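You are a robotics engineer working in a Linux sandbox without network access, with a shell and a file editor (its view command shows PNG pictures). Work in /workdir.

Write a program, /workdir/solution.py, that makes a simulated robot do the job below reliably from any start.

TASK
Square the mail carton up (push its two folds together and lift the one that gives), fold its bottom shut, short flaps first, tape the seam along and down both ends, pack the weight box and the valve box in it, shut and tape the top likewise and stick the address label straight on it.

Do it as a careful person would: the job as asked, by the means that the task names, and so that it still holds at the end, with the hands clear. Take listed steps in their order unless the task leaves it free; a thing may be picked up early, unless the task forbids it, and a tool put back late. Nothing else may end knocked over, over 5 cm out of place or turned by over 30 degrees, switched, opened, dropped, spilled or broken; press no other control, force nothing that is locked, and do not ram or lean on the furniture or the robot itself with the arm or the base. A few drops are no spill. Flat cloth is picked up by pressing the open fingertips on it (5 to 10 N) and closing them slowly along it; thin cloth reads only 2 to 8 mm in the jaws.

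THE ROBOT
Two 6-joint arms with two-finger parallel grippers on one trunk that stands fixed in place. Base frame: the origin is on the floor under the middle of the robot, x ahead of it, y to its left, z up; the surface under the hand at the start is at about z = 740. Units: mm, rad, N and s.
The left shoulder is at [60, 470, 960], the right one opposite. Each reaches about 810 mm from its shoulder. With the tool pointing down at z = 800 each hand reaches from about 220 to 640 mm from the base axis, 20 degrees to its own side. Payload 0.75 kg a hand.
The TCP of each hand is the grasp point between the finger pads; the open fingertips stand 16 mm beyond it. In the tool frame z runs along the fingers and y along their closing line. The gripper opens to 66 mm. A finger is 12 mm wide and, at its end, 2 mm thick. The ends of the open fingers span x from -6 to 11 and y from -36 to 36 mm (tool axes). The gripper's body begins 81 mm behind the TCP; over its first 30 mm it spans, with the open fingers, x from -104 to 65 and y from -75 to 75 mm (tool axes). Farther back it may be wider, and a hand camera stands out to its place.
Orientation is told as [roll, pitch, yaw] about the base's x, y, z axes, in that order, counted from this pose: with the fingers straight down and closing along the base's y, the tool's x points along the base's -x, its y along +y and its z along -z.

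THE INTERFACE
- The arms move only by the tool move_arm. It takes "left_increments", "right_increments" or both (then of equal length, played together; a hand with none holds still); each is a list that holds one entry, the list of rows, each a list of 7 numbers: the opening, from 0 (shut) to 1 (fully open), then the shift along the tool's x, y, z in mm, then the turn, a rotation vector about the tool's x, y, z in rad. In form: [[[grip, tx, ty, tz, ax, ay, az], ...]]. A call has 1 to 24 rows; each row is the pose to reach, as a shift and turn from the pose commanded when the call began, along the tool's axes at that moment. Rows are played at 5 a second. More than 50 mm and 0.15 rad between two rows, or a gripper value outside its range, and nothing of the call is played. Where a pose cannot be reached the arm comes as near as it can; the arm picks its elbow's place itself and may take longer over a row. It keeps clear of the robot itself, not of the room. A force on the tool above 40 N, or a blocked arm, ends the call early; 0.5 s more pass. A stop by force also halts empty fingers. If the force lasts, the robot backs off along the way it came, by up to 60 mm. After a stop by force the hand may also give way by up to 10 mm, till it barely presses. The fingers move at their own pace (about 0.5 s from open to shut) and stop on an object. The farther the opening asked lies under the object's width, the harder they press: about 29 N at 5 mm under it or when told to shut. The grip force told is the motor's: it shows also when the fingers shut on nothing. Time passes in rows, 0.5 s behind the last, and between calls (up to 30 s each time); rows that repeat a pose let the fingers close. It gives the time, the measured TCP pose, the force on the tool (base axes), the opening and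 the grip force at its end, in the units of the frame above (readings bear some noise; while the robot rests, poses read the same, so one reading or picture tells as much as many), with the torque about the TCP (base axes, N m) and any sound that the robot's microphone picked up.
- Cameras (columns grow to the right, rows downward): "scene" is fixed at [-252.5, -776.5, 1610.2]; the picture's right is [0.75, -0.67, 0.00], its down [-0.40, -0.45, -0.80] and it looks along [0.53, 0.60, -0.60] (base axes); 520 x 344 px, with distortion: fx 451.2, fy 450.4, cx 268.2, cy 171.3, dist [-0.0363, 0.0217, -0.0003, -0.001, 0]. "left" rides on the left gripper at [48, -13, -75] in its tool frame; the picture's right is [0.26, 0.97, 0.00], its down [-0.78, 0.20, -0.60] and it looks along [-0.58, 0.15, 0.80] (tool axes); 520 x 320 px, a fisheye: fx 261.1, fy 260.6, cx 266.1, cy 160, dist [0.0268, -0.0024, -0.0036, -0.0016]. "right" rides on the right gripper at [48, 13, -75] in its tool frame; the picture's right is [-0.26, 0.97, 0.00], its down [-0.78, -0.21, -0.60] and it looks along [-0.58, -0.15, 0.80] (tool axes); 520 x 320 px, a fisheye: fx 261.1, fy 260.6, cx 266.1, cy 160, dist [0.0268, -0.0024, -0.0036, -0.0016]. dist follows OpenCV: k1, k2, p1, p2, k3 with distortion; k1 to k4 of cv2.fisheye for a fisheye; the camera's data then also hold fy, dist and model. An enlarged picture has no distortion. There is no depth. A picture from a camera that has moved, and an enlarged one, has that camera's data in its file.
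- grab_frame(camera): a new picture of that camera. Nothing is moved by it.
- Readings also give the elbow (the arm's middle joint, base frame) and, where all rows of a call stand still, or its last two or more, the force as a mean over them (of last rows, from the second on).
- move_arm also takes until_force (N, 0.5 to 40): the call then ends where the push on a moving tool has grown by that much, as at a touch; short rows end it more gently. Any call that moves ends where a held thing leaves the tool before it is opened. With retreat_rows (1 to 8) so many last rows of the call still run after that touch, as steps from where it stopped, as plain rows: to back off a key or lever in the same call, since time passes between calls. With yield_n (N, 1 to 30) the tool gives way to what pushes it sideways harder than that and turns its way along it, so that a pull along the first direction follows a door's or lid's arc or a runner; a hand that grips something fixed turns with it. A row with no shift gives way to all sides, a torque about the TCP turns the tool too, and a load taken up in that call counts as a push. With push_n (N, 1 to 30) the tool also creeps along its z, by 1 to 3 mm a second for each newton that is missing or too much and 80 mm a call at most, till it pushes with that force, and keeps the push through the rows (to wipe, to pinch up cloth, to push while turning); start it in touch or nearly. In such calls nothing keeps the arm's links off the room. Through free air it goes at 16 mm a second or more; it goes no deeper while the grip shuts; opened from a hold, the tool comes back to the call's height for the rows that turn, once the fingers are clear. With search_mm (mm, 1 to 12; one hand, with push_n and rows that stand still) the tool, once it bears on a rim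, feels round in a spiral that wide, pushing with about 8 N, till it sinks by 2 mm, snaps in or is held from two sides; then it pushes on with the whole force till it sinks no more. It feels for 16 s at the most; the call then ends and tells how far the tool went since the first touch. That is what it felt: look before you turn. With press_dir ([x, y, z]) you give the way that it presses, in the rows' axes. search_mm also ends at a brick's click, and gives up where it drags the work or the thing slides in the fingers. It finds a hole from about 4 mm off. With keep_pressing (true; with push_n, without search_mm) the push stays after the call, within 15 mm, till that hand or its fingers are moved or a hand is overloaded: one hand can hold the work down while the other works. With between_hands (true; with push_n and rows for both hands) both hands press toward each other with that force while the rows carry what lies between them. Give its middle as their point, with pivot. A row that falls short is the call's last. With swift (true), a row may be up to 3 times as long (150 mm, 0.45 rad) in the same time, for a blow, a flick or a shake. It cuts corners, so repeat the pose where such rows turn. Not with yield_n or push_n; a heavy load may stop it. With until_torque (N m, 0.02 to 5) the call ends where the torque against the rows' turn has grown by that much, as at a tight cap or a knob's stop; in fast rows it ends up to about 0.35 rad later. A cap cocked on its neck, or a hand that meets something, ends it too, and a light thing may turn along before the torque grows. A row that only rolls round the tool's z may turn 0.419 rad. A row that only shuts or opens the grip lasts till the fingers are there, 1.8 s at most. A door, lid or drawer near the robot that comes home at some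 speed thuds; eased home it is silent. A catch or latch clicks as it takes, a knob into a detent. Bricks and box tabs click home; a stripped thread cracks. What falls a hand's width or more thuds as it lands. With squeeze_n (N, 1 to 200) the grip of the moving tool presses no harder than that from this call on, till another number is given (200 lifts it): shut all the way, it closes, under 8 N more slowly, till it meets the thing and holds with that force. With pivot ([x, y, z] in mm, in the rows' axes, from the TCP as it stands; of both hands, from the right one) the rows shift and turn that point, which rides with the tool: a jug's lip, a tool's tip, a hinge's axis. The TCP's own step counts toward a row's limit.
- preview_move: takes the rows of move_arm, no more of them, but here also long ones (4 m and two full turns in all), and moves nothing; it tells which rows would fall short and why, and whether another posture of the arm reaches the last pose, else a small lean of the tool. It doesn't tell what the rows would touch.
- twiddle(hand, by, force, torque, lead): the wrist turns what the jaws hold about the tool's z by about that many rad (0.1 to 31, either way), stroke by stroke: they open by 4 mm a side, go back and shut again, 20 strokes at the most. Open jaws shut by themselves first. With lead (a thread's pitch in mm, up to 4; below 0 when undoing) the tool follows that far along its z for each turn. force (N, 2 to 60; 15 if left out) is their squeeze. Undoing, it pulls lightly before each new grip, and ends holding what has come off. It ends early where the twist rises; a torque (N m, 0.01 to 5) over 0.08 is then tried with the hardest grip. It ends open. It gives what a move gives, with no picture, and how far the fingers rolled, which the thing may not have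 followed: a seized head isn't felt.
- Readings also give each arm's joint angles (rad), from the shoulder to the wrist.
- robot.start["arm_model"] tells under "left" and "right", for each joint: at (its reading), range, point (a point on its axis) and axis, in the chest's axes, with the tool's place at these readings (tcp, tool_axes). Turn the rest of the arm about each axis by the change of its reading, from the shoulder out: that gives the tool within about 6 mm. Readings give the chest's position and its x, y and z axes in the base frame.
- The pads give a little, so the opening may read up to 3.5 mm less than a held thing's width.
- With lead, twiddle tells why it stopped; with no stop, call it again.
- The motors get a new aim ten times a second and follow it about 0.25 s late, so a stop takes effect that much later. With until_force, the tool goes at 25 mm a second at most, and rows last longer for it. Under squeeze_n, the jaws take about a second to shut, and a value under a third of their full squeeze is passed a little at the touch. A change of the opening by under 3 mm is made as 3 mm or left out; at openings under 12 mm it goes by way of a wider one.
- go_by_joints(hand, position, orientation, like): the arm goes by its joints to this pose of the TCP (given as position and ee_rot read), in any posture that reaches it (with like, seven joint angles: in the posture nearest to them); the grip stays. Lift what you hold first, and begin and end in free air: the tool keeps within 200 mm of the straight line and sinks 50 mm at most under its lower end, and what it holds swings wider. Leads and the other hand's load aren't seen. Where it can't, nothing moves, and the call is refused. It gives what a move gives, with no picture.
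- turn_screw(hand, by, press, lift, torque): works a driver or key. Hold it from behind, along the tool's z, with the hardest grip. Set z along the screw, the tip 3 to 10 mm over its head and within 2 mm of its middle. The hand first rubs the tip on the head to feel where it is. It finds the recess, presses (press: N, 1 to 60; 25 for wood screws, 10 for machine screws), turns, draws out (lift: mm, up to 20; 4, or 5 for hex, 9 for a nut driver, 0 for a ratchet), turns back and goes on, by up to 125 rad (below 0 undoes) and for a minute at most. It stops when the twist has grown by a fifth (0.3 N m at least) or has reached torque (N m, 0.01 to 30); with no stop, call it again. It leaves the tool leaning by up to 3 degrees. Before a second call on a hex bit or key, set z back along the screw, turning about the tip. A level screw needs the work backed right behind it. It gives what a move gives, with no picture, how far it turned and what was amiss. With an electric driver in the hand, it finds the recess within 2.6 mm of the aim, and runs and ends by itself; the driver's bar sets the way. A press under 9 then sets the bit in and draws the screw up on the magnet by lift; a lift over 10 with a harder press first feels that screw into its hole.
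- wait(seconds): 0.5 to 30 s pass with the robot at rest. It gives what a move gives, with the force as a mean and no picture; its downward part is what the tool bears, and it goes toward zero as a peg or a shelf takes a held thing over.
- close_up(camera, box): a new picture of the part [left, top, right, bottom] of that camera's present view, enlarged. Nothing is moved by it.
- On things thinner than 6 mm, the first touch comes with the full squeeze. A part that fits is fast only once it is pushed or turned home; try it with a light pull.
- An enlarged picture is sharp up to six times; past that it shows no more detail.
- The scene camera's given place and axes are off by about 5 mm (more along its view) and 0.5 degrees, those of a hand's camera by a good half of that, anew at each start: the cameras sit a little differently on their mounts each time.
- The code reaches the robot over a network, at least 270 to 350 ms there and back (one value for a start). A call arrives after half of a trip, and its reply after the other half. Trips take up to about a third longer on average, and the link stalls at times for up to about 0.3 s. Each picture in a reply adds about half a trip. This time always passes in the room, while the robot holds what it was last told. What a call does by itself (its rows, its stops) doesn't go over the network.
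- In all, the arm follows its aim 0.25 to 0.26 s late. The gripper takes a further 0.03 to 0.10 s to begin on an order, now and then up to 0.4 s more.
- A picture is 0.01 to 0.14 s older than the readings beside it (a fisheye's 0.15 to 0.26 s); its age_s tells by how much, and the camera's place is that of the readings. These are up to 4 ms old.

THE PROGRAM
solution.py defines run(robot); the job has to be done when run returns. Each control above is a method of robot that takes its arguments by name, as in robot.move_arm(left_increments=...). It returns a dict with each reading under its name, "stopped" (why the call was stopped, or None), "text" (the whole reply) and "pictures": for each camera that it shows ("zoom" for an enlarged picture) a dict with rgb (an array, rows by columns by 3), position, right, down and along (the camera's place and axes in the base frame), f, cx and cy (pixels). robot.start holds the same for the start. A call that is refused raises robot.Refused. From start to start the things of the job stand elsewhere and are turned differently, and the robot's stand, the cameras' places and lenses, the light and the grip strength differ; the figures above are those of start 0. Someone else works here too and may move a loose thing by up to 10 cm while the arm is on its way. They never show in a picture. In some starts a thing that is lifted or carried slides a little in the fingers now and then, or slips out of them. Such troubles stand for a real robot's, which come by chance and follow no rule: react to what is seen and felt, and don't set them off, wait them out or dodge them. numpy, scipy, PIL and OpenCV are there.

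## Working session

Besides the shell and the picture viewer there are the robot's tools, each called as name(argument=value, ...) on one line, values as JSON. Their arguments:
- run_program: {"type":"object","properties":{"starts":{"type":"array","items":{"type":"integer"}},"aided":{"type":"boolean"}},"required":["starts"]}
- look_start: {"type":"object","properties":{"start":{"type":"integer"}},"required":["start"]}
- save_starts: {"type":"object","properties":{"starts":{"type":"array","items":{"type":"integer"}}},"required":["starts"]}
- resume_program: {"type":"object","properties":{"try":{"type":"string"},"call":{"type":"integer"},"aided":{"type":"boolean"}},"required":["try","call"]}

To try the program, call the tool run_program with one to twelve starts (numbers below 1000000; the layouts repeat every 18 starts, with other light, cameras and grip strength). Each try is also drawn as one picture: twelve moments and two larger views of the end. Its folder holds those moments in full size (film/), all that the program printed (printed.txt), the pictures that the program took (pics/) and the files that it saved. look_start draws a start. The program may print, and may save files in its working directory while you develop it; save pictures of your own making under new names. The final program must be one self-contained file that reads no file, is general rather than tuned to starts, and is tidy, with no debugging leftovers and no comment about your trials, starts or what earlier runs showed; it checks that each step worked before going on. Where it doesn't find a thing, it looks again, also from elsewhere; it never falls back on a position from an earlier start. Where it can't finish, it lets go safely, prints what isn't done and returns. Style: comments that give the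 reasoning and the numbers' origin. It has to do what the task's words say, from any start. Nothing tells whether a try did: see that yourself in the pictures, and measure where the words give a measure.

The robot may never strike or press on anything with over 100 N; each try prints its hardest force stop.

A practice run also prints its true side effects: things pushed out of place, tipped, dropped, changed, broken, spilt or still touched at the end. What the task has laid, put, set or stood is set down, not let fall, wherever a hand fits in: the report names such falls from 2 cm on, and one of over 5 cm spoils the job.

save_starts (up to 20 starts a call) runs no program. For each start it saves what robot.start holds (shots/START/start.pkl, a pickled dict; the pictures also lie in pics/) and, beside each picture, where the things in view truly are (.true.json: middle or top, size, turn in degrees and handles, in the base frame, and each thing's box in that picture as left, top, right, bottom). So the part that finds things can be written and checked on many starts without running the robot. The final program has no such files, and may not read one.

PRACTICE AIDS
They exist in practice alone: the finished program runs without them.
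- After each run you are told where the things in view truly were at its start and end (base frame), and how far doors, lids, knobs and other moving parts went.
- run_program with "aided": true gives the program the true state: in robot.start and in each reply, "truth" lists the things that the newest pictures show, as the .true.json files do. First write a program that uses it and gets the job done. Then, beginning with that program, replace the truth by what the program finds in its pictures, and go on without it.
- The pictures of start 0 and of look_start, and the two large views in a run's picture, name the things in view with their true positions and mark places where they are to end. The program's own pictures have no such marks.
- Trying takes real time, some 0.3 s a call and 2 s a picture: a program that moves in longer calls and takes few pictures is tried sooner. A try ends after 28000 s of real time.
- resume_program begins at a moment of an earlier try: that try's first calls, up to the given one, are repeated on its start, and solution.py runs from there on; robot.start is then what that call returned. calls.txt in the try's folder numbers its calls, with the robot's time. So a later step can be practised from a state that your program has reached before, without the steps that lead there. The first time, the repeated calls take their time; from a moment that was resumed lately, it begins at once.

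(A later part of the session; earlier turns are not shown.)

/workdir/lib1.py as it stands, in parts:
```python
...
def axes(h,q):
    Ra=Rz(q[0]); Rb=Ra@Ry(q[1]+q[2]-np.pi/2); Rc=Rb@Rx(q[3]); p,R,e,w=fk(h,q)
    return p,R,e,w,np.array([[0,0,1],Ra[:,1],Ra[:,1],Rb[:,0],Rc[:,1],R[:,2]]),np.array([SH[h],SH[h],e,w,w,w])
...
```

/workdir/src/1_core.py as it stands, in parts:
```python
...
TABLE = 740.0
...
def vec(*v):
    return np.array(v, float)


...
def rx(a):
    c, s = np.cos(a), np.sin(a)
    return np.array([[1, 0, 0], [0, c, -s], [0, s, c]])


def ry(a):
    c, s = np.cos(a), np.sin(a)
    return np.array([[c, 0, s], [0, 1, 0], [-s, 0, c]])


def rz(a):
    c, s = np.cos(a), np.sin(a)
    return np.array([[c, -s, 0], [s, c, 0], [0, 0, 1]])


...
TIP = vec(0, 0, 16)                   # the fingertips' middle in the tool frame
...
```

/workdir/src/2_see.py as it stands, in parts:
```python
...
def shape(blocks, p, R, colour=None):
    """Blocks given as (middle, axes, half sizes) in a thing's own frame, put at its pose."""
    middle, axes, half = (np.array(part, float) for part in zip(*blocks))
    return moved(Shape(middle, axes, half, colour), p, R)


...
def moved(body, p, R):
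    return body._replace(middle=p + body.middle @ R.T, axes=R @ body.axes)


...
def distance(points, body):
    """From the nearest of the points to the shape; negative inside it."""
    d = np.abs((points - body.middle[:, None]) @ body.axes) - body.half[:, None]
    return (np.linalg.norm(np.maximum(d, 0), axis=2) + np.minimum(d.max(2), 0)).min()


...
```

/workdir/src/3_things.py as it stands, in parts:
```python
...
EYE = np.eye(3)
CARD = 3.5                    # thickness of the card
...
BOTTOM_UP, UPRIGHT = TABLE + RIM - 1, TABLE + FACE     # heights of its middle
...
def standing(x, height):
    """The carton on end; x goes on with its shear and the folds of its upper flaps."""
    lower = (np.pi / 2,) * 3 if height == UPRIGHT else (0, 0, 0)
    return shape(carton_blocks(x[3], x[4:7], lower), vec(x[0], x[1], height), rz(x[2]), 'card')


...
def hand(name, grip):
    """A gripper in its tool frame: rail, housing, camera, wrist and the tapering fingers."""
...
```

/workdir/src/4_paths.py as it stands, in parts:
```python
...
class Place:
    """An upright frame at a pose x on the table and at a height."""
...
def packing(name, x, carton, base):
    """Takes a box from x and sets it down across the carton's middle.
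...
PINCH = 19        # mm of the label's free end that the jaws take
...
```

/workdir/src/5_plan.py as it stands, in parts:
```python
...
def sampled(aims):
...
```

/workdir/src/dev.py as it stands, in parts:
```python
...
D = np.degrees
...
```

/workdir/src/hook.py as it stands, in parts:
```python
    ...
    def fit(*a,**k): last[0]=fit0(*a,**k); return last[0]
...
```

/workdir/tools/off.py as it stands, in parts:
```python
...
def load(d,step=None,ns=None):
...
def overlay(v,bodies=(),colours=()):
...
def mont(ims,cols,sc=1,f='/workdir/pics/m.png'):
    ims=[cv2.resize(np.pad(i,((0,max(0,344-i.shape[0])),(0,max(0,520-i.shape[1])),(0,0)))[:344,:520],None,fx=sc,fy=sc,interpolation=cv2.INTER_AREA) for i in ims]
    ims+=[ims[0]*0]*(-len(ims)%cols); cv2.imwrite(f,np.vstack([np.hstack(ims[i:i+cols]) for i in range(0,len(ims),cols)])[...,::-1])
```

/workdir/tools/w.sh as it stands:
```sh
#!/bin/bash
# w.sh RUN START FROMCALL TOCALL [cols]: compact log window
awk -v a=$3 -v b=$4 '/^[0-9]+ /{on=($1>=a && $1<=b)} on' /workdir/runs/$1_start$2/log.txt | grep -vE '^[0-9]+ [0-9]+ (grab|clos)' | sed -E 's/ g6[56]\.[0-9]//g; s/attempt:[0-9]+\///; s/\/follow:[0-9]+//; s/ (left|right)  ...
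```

```bash
cd /workdir && grep -E '^(209|210) ' runs/074_start3/log.txt | cut -c60-260; grep '@ look tape gun' runs/074_start3/log.txt | cut -c1-90 | head -5; n=$(awk '/@ held/{h++} h==2&&/^[0-9]/{print $1; exit}' runs/074_start0/log.txt); grep '@ held' runs/074_start*/log.txt | cut -c1-150 | sed 's/  */ /g'; for s in 0 3 8; do awk '/@ held/{printf "\n"; on=1; next} /@ taped/{on=0; printf " %s",$3} on&&/ r\[/{t=""; for(i=1;i<=NF;i++){ if($i~/rip/)t=t"r"; if($i~/snap/)t=t"S"}; printf "%s,", t}' runs/074_start$s/log.txt; done; echo; grep -B7 -A1 'has moved' runs/074_start3/log.txt | grep -E '@' | cut -c1-150; grep '@ look .* box' runs/074_start3/log.txt | cut -c1-100
```

```text
1 1 -1] g0.0 STOPPED stopped in row 20 (right hand): the held thing left the tool; the commanded pose is now th | K[399 -231 875] y38 t89 bb90 bt-2 fb53 ft16 lb91 lt-0 lw91 rb94
3 0 4] g0.0 STOPPED stopped in row 19 (right hand): the force on the tool passed its limit at 55 N (the readin | K[399 -231 876] y39 t89 bb90 bt-1 fb53 ft13 lb90 lt-0 lw91 rb94
@ look tape gun [359 -556 9] unseen n226 w0.00 s0.4 |
@ look tape gun [360 -556 9] err [-4.3 -0.3 -0.6] n252 w0.00 s0.2 |
@ look tape gun [331 -588 2] unseen n145 w0.00 s0.5 |
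@ look tape gun [331 -589 2] err [-4.5 -0.3 -0.9] n173 w0.00 s0.2 |
@ look tape gun [368 -558 8] err [-4.1 -0.1 -0.6] n238 w0.00 s0.4 |
runs/074_start0/log.txt:@ held [ 50.6 -48.8 -16. -7.9] n 219 w0.00 sig [0.5 0.4 0.1 0.4] est c [ 37. -16. 32.7] h [-18.8 1.6 -35.3] true c [ 33
runs/074_start0/log.txt:@ held [ 51.7 -49.5 -16.4 -5.8] n 235 w0.00 sig [0.6 0.4 0.1 0.5] est c [ 35.3 -16.4 35.2] h [-19.3 1.2 -33.8] true c [ 31
runs/074_start0/log.txt:@ held [ 51.9 -50.4 -16.2 -4.2] n 237 w0.00 sig [0.5 0.5 0.1 0.4] est c [ 34.4 -16.2 37.1] h [-19.8 1.4 -32.2] true c [ 30
runs/074_start3/log.txt:@ held [ 54.1 -52.5 -16.5 -2.6] n 99 w0.01 sig [0.3 0.6 0.1 0.3] est c [ 32.9 -16.5 40.9] h [-18.7 1.1 -30.3] true c [ 30.
runs/074_start3/log.txt:@ held [ 51.2 -57.4 -17. -0.1] n 86 w0.01 sig [0.6 0.5 0.1 0.5] est c [ 36.1 -17. 44.7] h [-19.1 0.6 -23.9] true c [ 33.
runs/074_start8/log.txt:@ held [ 57.1 -52.7 -16.9 2.9] n 300 w0.00 sig [0.3 0.5 0.1 0.3] est c [ 26.1 -16.9 45.9] h [-21.6 0.7 -28. ] true c [ 24
runs/074_start8/log.txt:@ held [ 56.3 -50.5 -16.9 0.5] n 289 w0.00 sig [0.3 0.4 0.1 0.3] est c [ 27.6 -16.9 42.3] h [-21.2 0.7 -30.9] true c [ 26

,,,,r,r,,,,r,,r,r,r,r,r,r,r,r,rr,r,,,,,,,r,r,S,,, True
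,,,rSr,Sr,,,,,Sr,r,rr,r,r,,r,r,r,rr,r,,,,,,,r,rS,,,, False
,,,r,Sr,Sr,,,,,r,r,rr,r,r,,r,r,r,rr,r,,,,,,,r,rrSr,S,,, True
,,,r,r,,,,,r,r,r,r,r,r,r,r,r,rr,r,,,,,,,r,r,S,,, True
,,,,,rSr,Sr,r,,,,r,r,r,r,r,r,r,r,r,r,rr,,,,,,r,,rSr,S,,, True
,,,r,r,r,,,,r,r,r,r,r,rr,,r,rr,r,r,,,,,,,r,r,S,,, True
,,,rSr,Srr,,,,,r,r,r,r,r,rr,,r,r,r,rr,,,,,,,r,rSr,rS,,, True
@ look carton [400 -201 21 1 1 -40 -38] err [-5.2 -0.6 -0.9] n465 w0.00 s0.5 | K[405 -200 792] y21 t90 bb90 bt-39 fb90 ft-39 lb90 lt-0 lw88 rb90 rt0
@ look weight box [374 14 1] err [-1.1 0.6 -0.7] n205 w0.01 s0.2 |
@ TROUBLE the weight box has moved ['pack:133', 'take_box:50', 'glance:-2', 'check:-1404']
@ look valve box [274 148 63] err [-2.7 1.3 -0.6] n241 w0.01 s0.3 |
@ look weight box [418 184 73] err [-1.8 0.8 0.1] n274 w0.01 s0.2 |
@ look weight box [367 259 0] err [-2. 1.1 -0.4] n301 w0.01 s0.3 |
@ look weight box [367 259 0] err [-2.5 1.2 0.2] n273 w0.01 s0.3 |
@ look weight box [374 14 1] err [-1.1 0.6 -0.7] n205 w0.01 s0.2 |
@ look weight box [373 14 2] err [-2.2 0.5 -0.5] n190 w0.01 s0.3 |
@ look weight box [375 14 2] err [-0.1 0.5 -0.4] n177 w0.01 s0.3 |
@ look valve box [362 440 1] err [-1.5 1.3 -0.4] n193 w0.01 s0.3 |
@ look valve box [362 440 0] err [-2.1 0.9 -0.6] n247 w0.01 s0.4 |
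@ look valve box [287 -3 1] err [-1.3 0.6 0.6] n209 w0.01 s0.3 |
```

```bash
cd /workdir && python3 - <<'EOF'
import pickle
for s in (0,3,8):
    p=pickle.load(open(f'/workdir/runs/074_start{s}/views.pkl','rb'))
    print(s,[(x['n'],x['cam'][0]) for x in p if 'label' in x['step']])
EOF
awk '/@ taped False/{on=1} on&&/grab|clos/{print $1,$3; if(++k>2) exit}' runs/074_start0/log.txt
```

```text
0 [(661, 'l'), (662, 'r'), (663, 's'), (666, 'l'), (667, 's'), (681, 'r'), (682, 'l'), (683, 's'), (694, 'l'), (695, 'r'), (696, 's')]
3 [(699, 'l'), (700, 'r'), (701, 's'), (704, 'l'), (705, 's'), (719, 'r'), (720, 'l'), (721, 's'), (732, 'l'), (733, 'r'), (734, 's')]
8 [(613, 'l'), (614, 'r'), (615, 's'), (618, 'l'), (619, 's'), (633, 'r'), (634, 'l'), (635, 's'), (646, 'l'), (647, 'r'), (648, 's')]
580 grab:left
581 grab:right
582 clos:scene
```

```bash
cd /workdir/tools && python3 unf.py 074_start0 580,581,582 074_start0 694,695,696 074_start3 732,733,734 074_start8 646,647,648
```

```text
(no output)
```

View /workdir/pics/m.png

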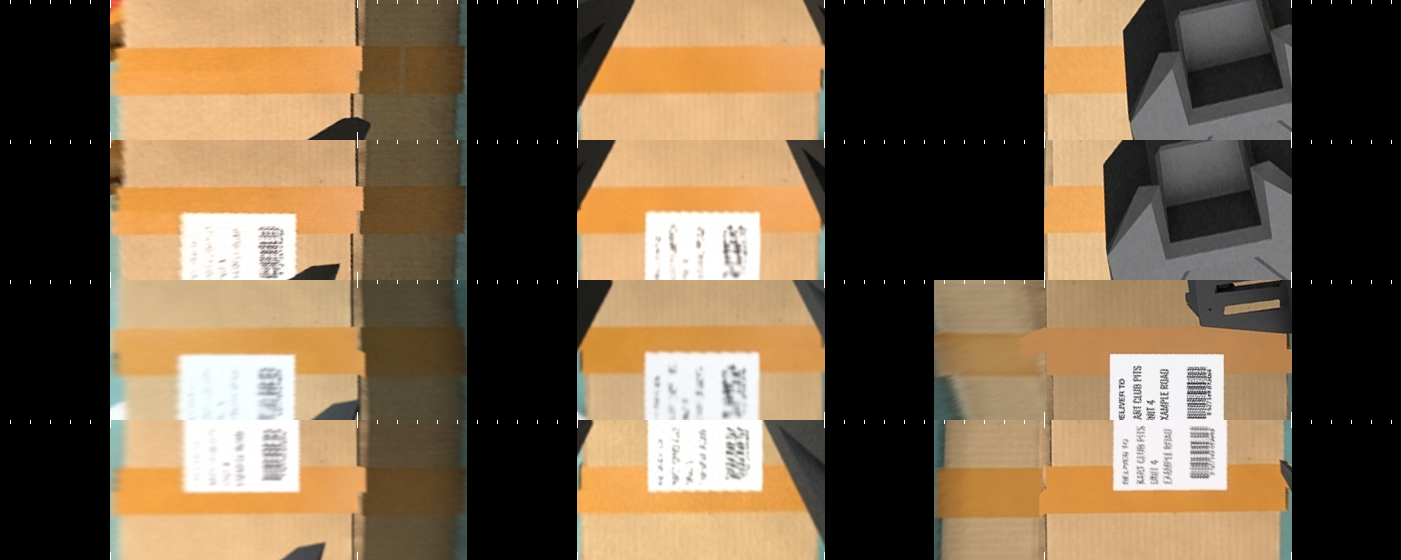

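```bash
cd /workdir
cd tools; python3 - <<'EOF'
from off import *
ims=[]
for s,ns in ((0,(666,681,682)),(3,(704,719,720)),(8,(618,633,634))):
    V,M,T=load(f'074_start{s}',ns=ns); ims+=[v.rgb for v in V]
mont(ims,3,0.85)
EOF
cd ..; tools/w.sh 074 3 702 739 150
```

```text
702 rest:35 r[328 -553 1053] e[2 2 2] F[0 0 -5]
703 stick_label:443 l[417 170 945] e[0 0 -1] F[10 -7 -1] | K[436 -195 792] y29 bt90 fb90 ft90 lb90 lt91 lw88 rt93
@ look label [512 131 0] err [-2.8 0.6 -0.2] n342 w0.01 s0.3 |
706 stick_label:451 l[399 133 877] e[-1 -3 -3] F[2 -2 3] g26.9
707 stick_label:452 l[421 130 821] e[1 -3 0] F[-4 4 4] g26.9
708 stick_label:453 l[420 134 821] e[0 1 -1] F[1 -2 3] g26.9
709 stick_label:453 l[421 132 821] e[1 0 -1] F[-1 2 -5] g26.9
710 stick_label:454 l[459 132 817] e[0 -1 0] F[-4 5 4] g26.9
711 stick_label:455 l[460 131 822] e[1 -2 5] F[-12 9 14] g0.0
712 stick_label:456 l[415 130 950] e[0 -2 0] F[0 0 -6] g0.0
713 stick_label:458 l[457 -150 968] e[0 2 -2] F[-9 10 2] g0.0
714 stick_label:459 l[457 -149 962] e[0 2 -7] F[-9 10 1] g0.0
715 stick_label:459 l[457 -151 966] e[0 1 -3] F[-3 -1 -4] g0.0
716 stick_label:459 l[457 -151 967] e[0 0 -2] F[2 -2 -2] g0.0
717 stick_label:459 l[460 -152 971] e[2 0 1] F[8 -8 -2] g0.0
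718 stick_label:460 r[366 -206 1102] e[-2 -2 3] F[-8 -6 -7]
722 stick_label:462 l[446 -131 870] e[0 1 -1] F[0 -1 4] g0.0
723 stick_label:463 r[490 -217 941] e[0 0 2] F[2 0 3] g32.5 | K[436 -195 792] y29 bb90 bt90 fb90 ft90 lb90 lt90 lw88 rt93
724 stick_label:464 r[492 -216 863] e[2 0 4] F[6 2 16] g32.5
725 stick_label:465 l[446 -129 860] e[0 2 -3] F[-3 3 4] g0.0 r[473 -185 863] e[1 -2 4] F[8 2 4] g32.5
726 stick_label:466 l[446 -129 861] e[0 2 -6] F[6 -7 -6] g12.9 | K[436 -194 792] y29 bb90 bt90 fb90 ft90 lb90 lt90 lw88 rt93
727 stick_label:467 l[397 -38 947] e[0 -2 -2] F[6 -8 -4] g12.9
728 stick_label:467 r[451 -143 863] e[1 -1 4] F[6 2 3] g32.5 | K[430 -182 792] y30 bb90 bt90 fb90 ft90 lb90 lt90 lw88 rt93
729 stick_label:468 r[527 -287 982] e[0 -1 2] F[-14 -3 -3] g32.5
730 stick_label:469 l[297 -34 947] e[1 0 1] F[-5 11 -2]
731 stick_label:469 r[285 -252 1005] e[1 3 4] F[7 6 4]
@ look carton [426 -183 29 3 92 91 92] err [-4.6 -0.8 -1.4] n537 w0.00 s0.3 | K[430 -182 792] y30 bb90 bt90 fb90 ft90 lb90 lt90 lw88 rt93
===== 14 put the tape gun back cpu 102
735 return_gun:435 r[211 -483 952] e[2 0 3] F[5 1 3] | K[431 -182 792] y30 bb90 bt90 fb90 ft90 lb90 lt90 lw88 rt93
@ look tape gun [370 -557 9] err [-4.7 0.4 -0.5] n242 w0.00 s0.4 |
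===== 15 take the hands away cpu 103
738 rest:35 l[335 432 1050] e[5 4 3] F[7 -2 2] | K[430 -182 792] y30 bb90 bt90 ft90 lt90 rt93
739 rest:35 r[325 -552 1052] e[0 2 2] F[-6 3 -4] | K[429 -183 792] y30 bt90 rt93
===== END
```

View /workdir/pics/m.png

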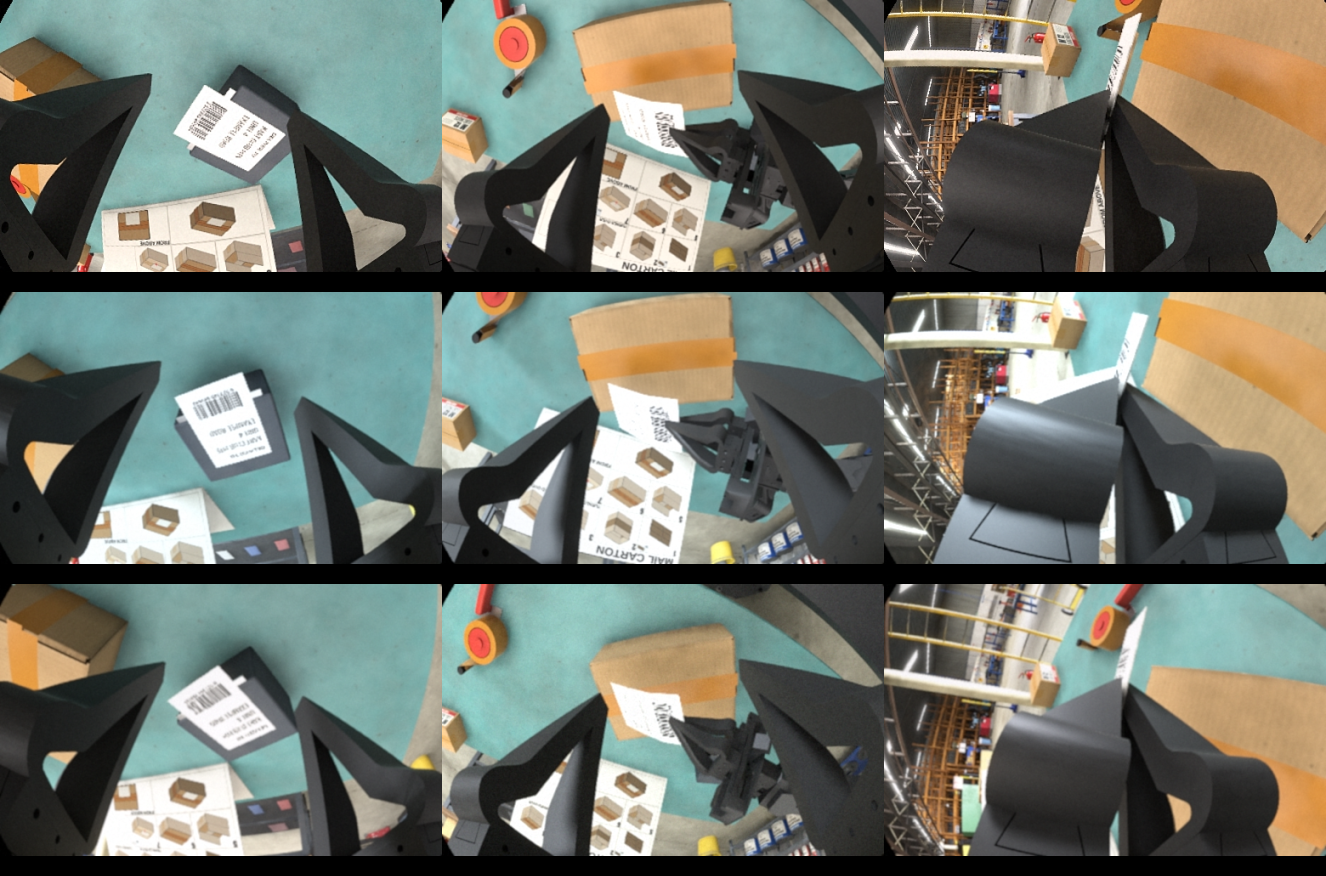

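```bash
cd /workdir/tools && cat > /tmp/a.py <<'EOF'
import sys; sys.path.insert(0,'/workdir/tools')
from off import *
c=Place(vec(400,-200,0),UPRIGHT)
for name,base in (('weight box',TABLE+CARD),('valve box',TABLE+CARD+36)):
    path=packing(name,vec(285,0,0),c,base)
    o=[]
    for a in (0,-10,-15,-20,-25,-30,-40):
        body=standing(np.r_[400,-200,0,0,0,np.radians(a),np.radians(a)],UPRIGHT)
        d=min(distance(p.p+hand('right',1)[1]@p.R.T,body) for p in sampled(path['off']['right']))
        o.append((a,round(d)))
    print(name,o)
def label_held(x):
    """skew, across, along, droop, droop"""
    p,R=vec(0,0,0),EYE; blocks=[]
    for bend in (0,*x[3:5]):
        R=R@ry(bend); blocks.append((p+19*R[:,0],R,(19.5,39,0.3))); p=p+38*R[:,0]
    G=(rz(x[0])@rx(-np.pi/2)@ry(np.pi/2)).T
    return shape(blocks,TIP-G@vec(PINCH+x[2],x[1],0),G,'white')
ims=[]
for s,ns in ((0,(681,682,683)),(3,(719,720,721)),(8,(633,634,635))):
    V,M,T=load(f'074_start{s}',ns=ns); arm=M['left']; t=[v.truth.get('address label') for v in V]; t=[k for k in t if k][0]
    model=lambda x:[moved(label_held(x),arm.p,arm.R)]
    for views in ([V[0],V[2]],[V[0]],[V[2]]):
        fs=[fit(views,model,vec(k,0,0,.25,.25),vec(.3,8,8,.25,.25),gates=(24,16,10,6,4,3,3)) for k in (-.4,0,.4)]; f=max(fs,key=lambda f:f.points)
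        b=model(f.x)[0]; ax=b.axes[1][:,1]
        print(s,len(views),D(f.x[0]).round(1),f.x[1:3],D(f.x[3:]),'n',f.points,'w%.2f'%f.wrong,'sig',D(f.sigma[0]).round(2),f.sigma[1:3],'mid',b.middle[1],t['centre'],'yaw',D(np.arctan2(ax[1],ax[0])).round(1),t['yaw'])
        if len(views)==2: ims+=[overlay(V[0],[b]),overlay(V[2],[b])]
mont(ims,2,0.8)
EOF
python3 /tmp/a.py
```

```text
weight box [(0, -1), (-10, 4), (-15, 7), (-20, 8), (-25, 8), (-30, 8), (-40, 8)]
valve box [(0, -1), (-10, 11), (-15, 17), (-20, 19), (-25, 20), (-30, 22), (-40, 25)]
0 2 -10.2 [0.6 0.8] [11.7  6.8] n 156 w0.00 sig 0.65 [0.4 0.5] mid [ 474.4 -188.3  942.5] [476.0, -182.0, 939.0] yaw 30.1 -149.0
0 1 -10.2 [0.6 0.6] [12.1  5.7] n 102 w0.00 sig 0.75 [0.5 0.6] mid [ 474.5 -188.3  942.4] [476.0, -182.0, 939.0] yaw 30.1 -149.0
0 1 -7.8 [-14.4  -9.3] [18.4 17.5] n 71 w0.01 sig 1.79 [3.7 2.6] mid [ 489.8 -188.7  936.1] [476.0, -182.0, 939.0] yaw 27.9 -149.0
3 2 -6.0 [ 0.  -3.2] [16.3  1.3] n 271 w0.00 sig 0.56 [0.4 0.6] mid [ 481.5 -195.1  942.1] [484.0, -191.0, 939.0] yaw 28.6 -152.0
3 1 -5.0 [0.2 0.1] [13.5  3.2] n 68 w0.00 sig 0.73 [0.4 0.5] mid [ 479.7 -193.4  944.2] [484.0, -191.0, 939.0] yaw 27.7 -152.0
3 1 -5.9 [-0.4 -3.5] [14.7  3.8] n 215 w0.00 sig 0.76 [0.6 0.7] mid [ 482.1 -195.5  942.4] [484.0, -191.0, 939.0] yaw 28.5 -152.0
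8 2 -28.9 [-2.5 -0.9] [13.4  2.9] n 288 w0.00 sig 0.55 [0.4 0.4] mid [ 424.9 -216.1  950. ] [421.0, -210.0, 947.0] yaw 34.5 -145.0
8 1 -28.8 [-2.5 -1.1] [13.1  3.5] n 89 w0.00 sig 0.75 [0.5 0.6] mid [ 425.  -216.3  950. ] [421.0, -210.0, 947.0] yaw 34.4 -145.0
8 1 -29.5 [-2.4 -0.7] [14.2  4.5] n 199 w0.00 sig 1.11 [0.6 0.6] mid [ 425.  -215.5  949.9] [421.0, -210.0, 947.0] yaw 35.2 -145.0
```

View /workdir/pics/m.png

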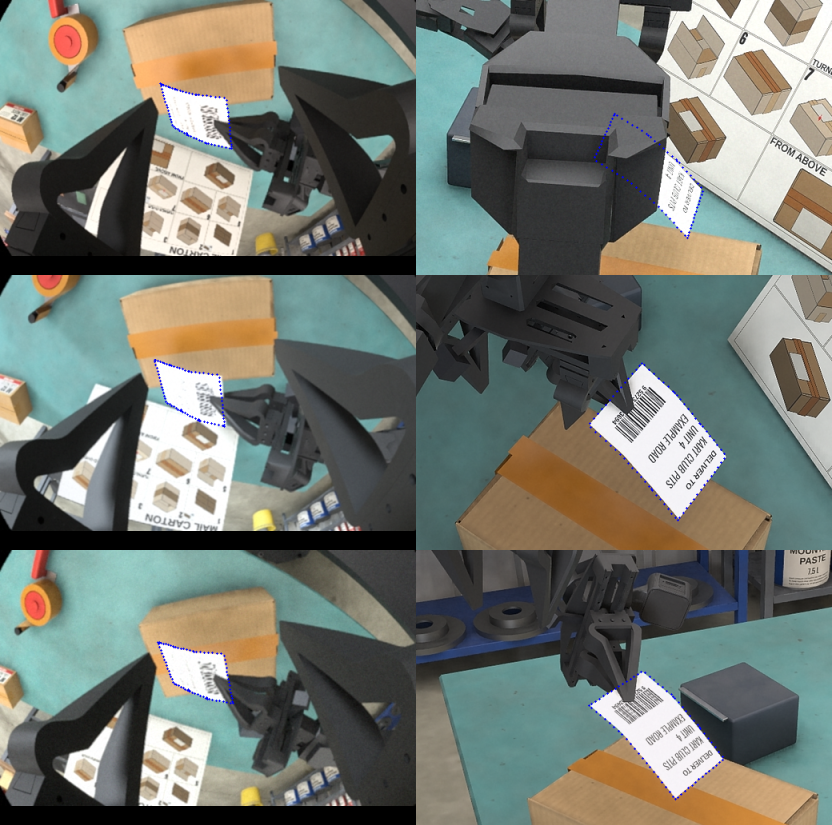

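```bash
cd /workdir && wc -l src/*.py tools/* && cat src/1_core.py
```

```text
   342 src/1_core.py
   294 src/2_see.py
   122 src/3_things.py
   380 src/4_paths.py
   151 src/5_plan.py
   145 src/6_look.py
   537 src/7_job.py
    82 src/dev.py
     1 src/exp.py
    46 src/hook.py
    47 tools/calfit.py
    36 tools/calmodel.py
    36 tools/calmodel2.py
    19 tools/calstart.py
    17 tools/calview.py
    16 tools/colours.py
    48 tools/design.py
    49 tools/dry.py
    30 tools/dry0.py
    66 tools/dry2.py
     8 tools/ed.py
     7 tools/fake.py
    23 tools/fric.py
    25 tools/hand.py
     8 tools/hp.sh
     4 tools/last.sh
    20 tools/layouts.py
     4 tools/lg.sh
    14 tools/mk.py
    15 tools/mont.py
    30 tools/off.py
     4 tools/par.sh
     9 tools/plot.py
     6 tools/poses.py
    11 tools/rect.py
    12 tools/res.py
    14 tools/smoke.py
    37 tools/stiff.py
     3 tools/sum.sh
    14 tools/t1.py
    12 tools/t10.py
    21 tools/t2.py
    15 tools/t3.py
    22 tools/t4.py
    11 tools/t5.py
    14 tools/t6.py
    17 tools/t7.py
    20 tools/t8.py
     4 tools/t9.py
    11 tools/u1.py
     8 tools/u2.py
    11 tools/u3.py
    13 tools/u4.py
    29 tools/unf.py
     3 tools/w.sh
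  2943 total
"""Squares up, packs, tapes and labels the mail carton with two soft arms.

Units are mm, rad, N and s, in the base frame, unless a name or comment says degrees.
The file has four parts: the arms, the vision, the shapes of the things, and the job.
"""
import re
from collections import namedtuple
from contextlib import suppress
from functools import lru_cache, partial
from itertools import product

import cv2
import numpy as np
from scipy.ndimage import map_coordinates
from scipy.spatial import cKDTree
from scipy.spatial.transform import Rotation

TABLE = 740.0
SIDE = {'left': 1, 'right': -1}
ZERO = np.zeros(3)
UP = np.array([0.0, 0.0, 1.0])


class Trouble(Exception):
    """A step did not go as planned."""


def check(ok, what):
    if not ok:
        raise Trouble(what)


def vec(*v):
    return np.array(v, float)


def unit(v):
    return v / np.linalg.norm(v, axis=-1, keepdims=True)


def shortest(angle):
    """The least turn that does the same to a thing that is alike both ways round."""
    return (angle + np.pi / 2) % np.pi - np.pi / 2


def rx(a):
    c, s = np.cos(a), np.sin(a)
    return np.array([[1, 0, 0], [0, c, -s], [0, s, c]])


def ry(a):
    c, s = np.cos(a), np.sin(a)
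    return np.array([[c, 0, s], [0, 1, 0], [-s, 0, c]])


def rz(a):
    c, s = np.cos(a), np.sin(a)
    return np.array([[c, -s, 0], [s, c, 0], [0, 0, 1]])


def turn(v):
    return Rotation.from_rotvec(v).as_matrix()


def turn_of(R):
    return Rotation.from_matrix(R).as_rotvec()


# ---------------------------------------------------------------------------- the arms

DOWN = np.diag([-1.0, 1.0, -1.0])     # tool axes with the fingers down, closing along y
TIP = vec(0, 0, 16)                   # the fingertips' middle in the tool frame
# Links and ranges are those of robot.start["arm_model"].
UPPER, CRANK = np.hypot(60, 300), np.arctan2(60, 300)
FOREARM, HAND = 300, 200
LOW = vec(-3.054, -1.815, 0.035, -3.054, -1.833, -3.054)
HIGH = vec(3.054, 1.222, 3.107, 3.054, 2.199, 3.054)
FLANGE = ry(np.pi / 2)
STIFF = vec(140, 225, 225, 100, 135, 30)   # N m/rad, measured by pressing on the table

# Where a hand is to be: TCP, tool axes, opening (None keeps it) and the force it is to exert.
Aim = namedtuple('Aim', 'p R grip push', defaults=(None, ZERO))


class Arm:
    """Kinematics and state of one arm.

    The few degrees by which the hand lies off its reading behave like a constant offset in each
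    joint. `cal` holds those six offsets, the shoulder's shift, and the turn and shift of the hand
    camera on its mount; `SPREAD` is how far off each may be expected to be.
    """
    SPREAD = np.r_[[0.04] * 6, [5] * 3, [0.006] * 3, [3] * 3]

    def __init__(self, name):
        self.name, self.side = name, SIDE[name]
        self.shoulder = vec(60, 470 * self.side, 960)
        self.cal = np.zeros(15)
        self.bias = np.zeros(6)       # what is left of the joints' lag, learnt in free air
        self.grip = 1.0
        self.tip = TIP                # the point of the hand that pushes

    def chain(self, q):
        """Nominal TCP and tool axes, and each joint's axis and a point on it."""
        waist = rz(q[0])
        fore = waist @ ry(q[1] + q[2] - np.pi / 2)
        rolled = fore @ rx(q[3])
        R = rolled @ ry(q[4]) @ rx(q[5]) @ FLANGE
        elbow = self.shoulder + waist @ ry(q[1]) @ vec(60, 0, 300)
        wrist = elbow + FOREARM * fore[:, 0]
        axes = np.array([UP, waist[:, 1], waist[:, 1], fore[:, 0], rolled[:, 1], R[:, 2]])
        points = np.array([self.shoulder, self.shoulder, elbow, wrist, wrist, wrist])
        return wrist + HAND * R[:, 2], R, axes, points

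    def solve(self, p, R, near=None):
        """Nominal joints for a pose: the wrist posture nearest to `near`, else the less twisted."""
        w = p - HAND * R[:, 2] - self.shoulder
        d = np.linalg.norm(w)
        if not 40 < d < UPPER + FOREARM - 0.01:
            return None
        q1 = np.arctan2(w[1], w[0])
        q2 = np.arccos(w[2] / d) - np.arccos((UPPER**2 + d * d - FOREARM**2) / (2 * UPPER * d)) - CRANK
        q3 = np.pi - np.arccos((UPPER**2 + FOREARM**2 - d * d) / (2 * UPPER * FOREARM)) + CRANK
        M = (rz(q1) @ ry(q2 + q3 - np.pi / 2)).T @ R @ FLANGE.T
        bend = np.arccos(np.clip(M[0, 0], -1, 1))
        if near is not None and bend < 0.06:      # straight wrist: the forearm keeps its roll
            M = rx(-near[3]) @ M
            q5 = np.arctan2(-M[2, 0], M[0, 0])
            M = ry(-q5) @ M
            return vec(q1, q2, q3, near[3], q5, np.arctan2(M[2, 1], M[1, 1]))
        both = [vec(q1, q2, q3, np.arctan2(s * M[1, 0], -s * M[2, 0]), s * bend,
                    np.arctan2(s * M[0, 1], s * M[0, 2])) for s in (1, -1)]
        if near is None:
            return min(both, key=lambda q: abs(q[3]) + 0.3 * abs(q[5]) + 9 * (margin(q) < 0.1))
        return min(both, key=lambda q: np.abs(q - near)[3:].sum())

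    def pose(self, q):
        """True TCP and tool axes at the joint readings q."""
        p, R = self.chain(q + self.cal[:6])[:2]
        return p + self.cal[6:9], R

    def joints(self, aim, near=None):
        """Joint readings at which the hand truly is at the aim."""
        q = self.solve(aim.p - self.cal[6:9], aim.R, None if near is None else near + self.cal[:6])
        return None if q is None else q - self.cal[:6]

    def place(self, view):
        """True place and axes of the hand camera when it took the view."""
        p, R = self.pose(view.q)
        return p + R @ (view.origin + self.cal[12:]), R @ turn(self.cal[9:12]) @ view.axes

    def give(self, q, push):
        """How far the soft joints must be told past q for the hand's tip to exert `push`."""
        p, R, axes, points = self.chain(q)
        return np.einsum('ij,ij->i', axes, np.cross(p + R @ self.tip - points, push)) / 1000 / STIFF

    def lag(self, q, sense):
        """Where the joints come to rest off their command, given the sense each last moved in.

        Friction holds a joint back and the links' weight sags shoulder and elbow; the numbers
        (kg, and mrad per N m) are fitted to commands against readings in free air.
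        """
        _, R, axes, points = self.chain(q)
        hand = points[3] + 90 * R[:, 2] - 15 * R[:, 0]
        masses = ((0.8, hand), (0.6, points[3]), (0.9, points[2]))
        shoulder, elbow = (axes[j] @ np.cross(sum(m * (c - points[j]) for m, c in masses), UP) * 9.81e-3
                           for j in (1, 2))
        friction = vec(3.4, 8 + 1.4 * abs(shoulder), 8, 4.3, 4, 4.8)
        return -(sense * friction + vec(0, 2.45 * shoulder, 1.15 * elbow, 0, 0, 0)) / 1000

    def read(self, reply):
        name = self.name
        self.told = (np.array(reply[name + '_position']),
                     Rotation.from_euler('xyz', reply[name + '_ee_rot']).as_matrix() @ DOWN)
        q = np.delete(reply[name + '_joint angles'], 2)       # the third of the seven is fixed
        q = q * (vec(-1, 1, 1, -1, 1, -1) if self.side > 0 else 1)
        fine = self.solve(*self.told, q)                      # the pose has more digits
        self.now = fine if fine is not None and np.abs(fine - q).max() < 0.02 else q
        self.gap = reply[name + '_finger_gap']

    def restart(self, sense=np.zeros(6)):
        """Takes the arm as it stands for its aim. After a stop the robot does the same."""
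        self.q, self.sense, self.push, self.bias = self.now.copy(), sense, ZERO, np.zeros(6)
        self.sent = self.chain(self.q - self.lag(self.q, sense))[:2]

    @property
    def aim(self):
        return Aim(*self.pose(self.q), self.grip, self.push)

    @property
    def p(self):
        return self.pose(self.now)[0]

    @property
    def R(self):
        return self.pose(self.now)[1]

    def point(self, point=TIP):
        """Where a point of the hand is."""
        return self.p + self.R @ point


def margin(q):
    """How far the joints are from the ends of their ranges."""
    return -1.0 if q is None else np.minimum(q - LOW, HIGH - q).min()


class Rig:
    """Moves both arms to true poses in the base frame."""

    def __init__(self, robot):
        self.robot = robot
        self.arms = {name: Arm(name) for name in SIDE}
        self.left, self.right = self.arms.values()
        self.heard = []
        self.trail = {}           # hand: the rows that it has played since a point to go back to
        self.take(robot.start)
        for arm in self.arms.values():
            arm.restart()
            arm.sent = (arm.sent[0], DOWN)

    def take(self, reply):
        if 'left_position' in reply:
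            for arm in self.arms.values():
                arm.read(reply)
        for sounds in re.findall(r'heard: (.*)', reply.get('text', '')):
            self.heard += re.findall(r'\w+', sounds)
        return reply

    def wait(self, seconds):
        self.take(self.robot.wait(seconds=seconds))

    def play(self, tracks, **options):
        """Plays, for each hand, a list of (joints, opening, push); the lists are equally long."""
        arms = [self.arms[name] for name in tracks]
        last = [(a.q + a.give(a.q, a.push), a.sense, a.sent) for a in arms]
        rows = []
        for points in zip(*tracks.values()):
            goal = []
            for a, (q, _, push), (before, sense, _) in zip(arms, points, last):
                q = q + a.give(q, push)
                sense = np.clip(sense + (q - before) / 0.002, -1, 1)
                goal.append((q, sense, a.chain(q - a.lag(q, sense) - a.bias)[:2]))
            legs = [(*old[2], new[2][0] - old[2][0], turn_of(old[2][1].T @ new[2][1]))
                    for old, new in zip(last, goal)]
            n = 1 + int(max(max(np.linalg.norm(d) / 49, np.linalg.norm(w) / 0.147) for _, _, d, w in legs))
            rows += [[((p + d * i / n, R @ turn(w * i / n)), new[1], *point)
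                      for (p, R, d, w), new, point in zip(legs, goal, points)] for i in range(1, n + 1)]
            last = goal
        for first in range(0, len(rows), 24):
            part = rows[first:first + 24]
            for k, a in enumerate(arms):
                p0, R0 = a.sent
                options[a.name + '_increments'] = [[
                    np.r_[grip, R0.T @ (p - p0), turn_of(R0.T @ R)].tolist()
                    for (p, R), _, _, grip, _ in (row[k] for row in part)]]
            reply = self.take(self.robot.move_arm(**options))
            if reply['stopped']:
                gaps = [sum(np.abs(r[2] - a.now).max() for a, r in zip(arms, row)) for row in part]
                part = part[:np.argmin(gaps) + 1]
            for k, a in enumerate(arms):
                a.sent, a.sense, a.q, a.grip, a.push = part[-1][k]
                self.trail.get(a.name, []).extend(row[k][2:] for row in part)
                if reply['stopped']:
                    a.restart()
            check(not reply['stopped'], 'an arm was stopped on its way')

    def mark(self, *names):
        self.trail = {name: [(self.arms[name].q, self.arms[name].grip, self.arms[name].push)] for name in names}

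    def retrace(self):
        """Goes back to the mark the way it came, which is known to be clear."""
        trail, self.trail = self.trail, {}
        if trail:
            rows = max(map(len, trail.values()))
            self.play({name: (track + track[-1:] * (rows - len(track)))[::-1] for name, track in trail.items()})

    def move(self, paths, step=20, twist=0.12, hold=0, **options):
        """Moves in straight lines through lists of aims, at most `step` mm and `twist` rad a row."""
        paths = {name: [path] if isinstance(path, Aim) else path for name, path in paths.items()}
        here = {name: self.arms[name].aim for name in paths}
        tracks = {name: [(self.arms[name].q,)] for name in paths}
        for aims in zip(*paths.values()):
            legs = {name: (here[name], aim if aim.grip is not None else aim._replace(grip=here[name].grip),
                           turn_of(here[name].R.T @ aim.R)) for name, aim in zip(paths, aims)}
            n = int(np.ceil(max(max(np.linalg.norm(b.p - a.p) / step, np.linalg.norm(w) / twist,
                                    np.linalg.norm(b.push - a.push) / 4, 1) for a, b, w in legs.values())))
            for name, (a, b, w) in legs.items():
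                for t in np.arange(1, n + 1) / n:
                    before = tracks[name][-1][0]
                    q = self.arms[name].joints(Aim(a.p + (b.p - a.p) * t, a.R @ turn(w * t)), before)
                    check(margin(q) > 0.02 and np.abs(q - before).max() < 1, 'a place is out of reach')
                    tracks[name].append((q, b.grip, a.push + (b.push - a.push) * t))
                here[name] = b
        self.play({name: track[1:] + track[-1:] * hold for name, track in tracks.items()}, **options)

    def swing(self, name, way, grip):
        """Goes joint by joint, through free air, along a list of joint readings."""
        track = [self.arms[name].q]
        for goal in way:
            stops, start = [goal], track[-1]
            if start[4] * goal[4] < 0:    # a pose leaves a straight wrist's rolls open, so they pause there
                straight = start + (goal - start) * start[4] / (start[4] - goal[4])
                stops = [np.r_[straight[:4], np.clip(q[4], -0.25, 0.25), straight[5]] for q in (start, goal)] + stops
            for q in stops:
                n = 1 + int(np.abs((q - track[-1]) / (0.07, 0.07, 0.07, 0.12, 0.12, 0.14)).max())
                track += list(np.linspace(track[-1], q, n + 1)[1:])
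        self.play({name: [(q, grip, ZERO) for q in track[1:]]})
        self.arrive(name)

    def arrive(self, *names):
        """Near its own body the robot falls short without a word and counts on from there."""
        for name in names:
            arm = self.arms[name]
            aim, q = arm.aim, arm.q
            if np.linalg.norm(arm.p - aim.p) > 14 or np.linalg.norm(turn_of(arm.R.T @ aim.R)) > 0.06:
                arm.restart(arm.sense)
                check(np.abs(q - arm.q).max() < 0.3, 'an arm fell short')
                self.play({name: [(arm.q + (q - arm.q) * t, arm.grip, ZERO) for t in (.25, .5, .75, 1)]})
                check(np.linalg.norm(arm.p - aim.p) < 14, 'an arm fell short')

    def settle(self, *names, within=1.5):
        """Works off what the hands stand off their aims. Only in free air: a touch would be learnt."""
        self.arrive(*names)
        for _ in range(4):
            tracks = {}
            for name in names:
                arm = self.arms[name]
                aim = arm.aim
                if max(np.linalg.norm(arm.p - aim.p), 80 * np.linalg.norm(turn_of(arm.R.T @ aim.R))) < within:
                    continue
                error = arm.q - arm.now
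                off = np.abs(error) > 0.0012 * within
                # A joint that has to turn back first crosses its friction band, which lag() adds.
                gain = np.where(np.sign(error) * arm.sense > 0.5, 0.9, 0.4)
                arm.bias = np.where(off, np.clip(arm.bias - gain * error, -0.025, 0.025), arm.bias)
                arm.sense = np.where(off, np.sign(error), arm.sense)
                tracks[name] = [(arm.q, arm.grip, arm.push)]
            if not tracks:
                return
            self.play(tracks)
```

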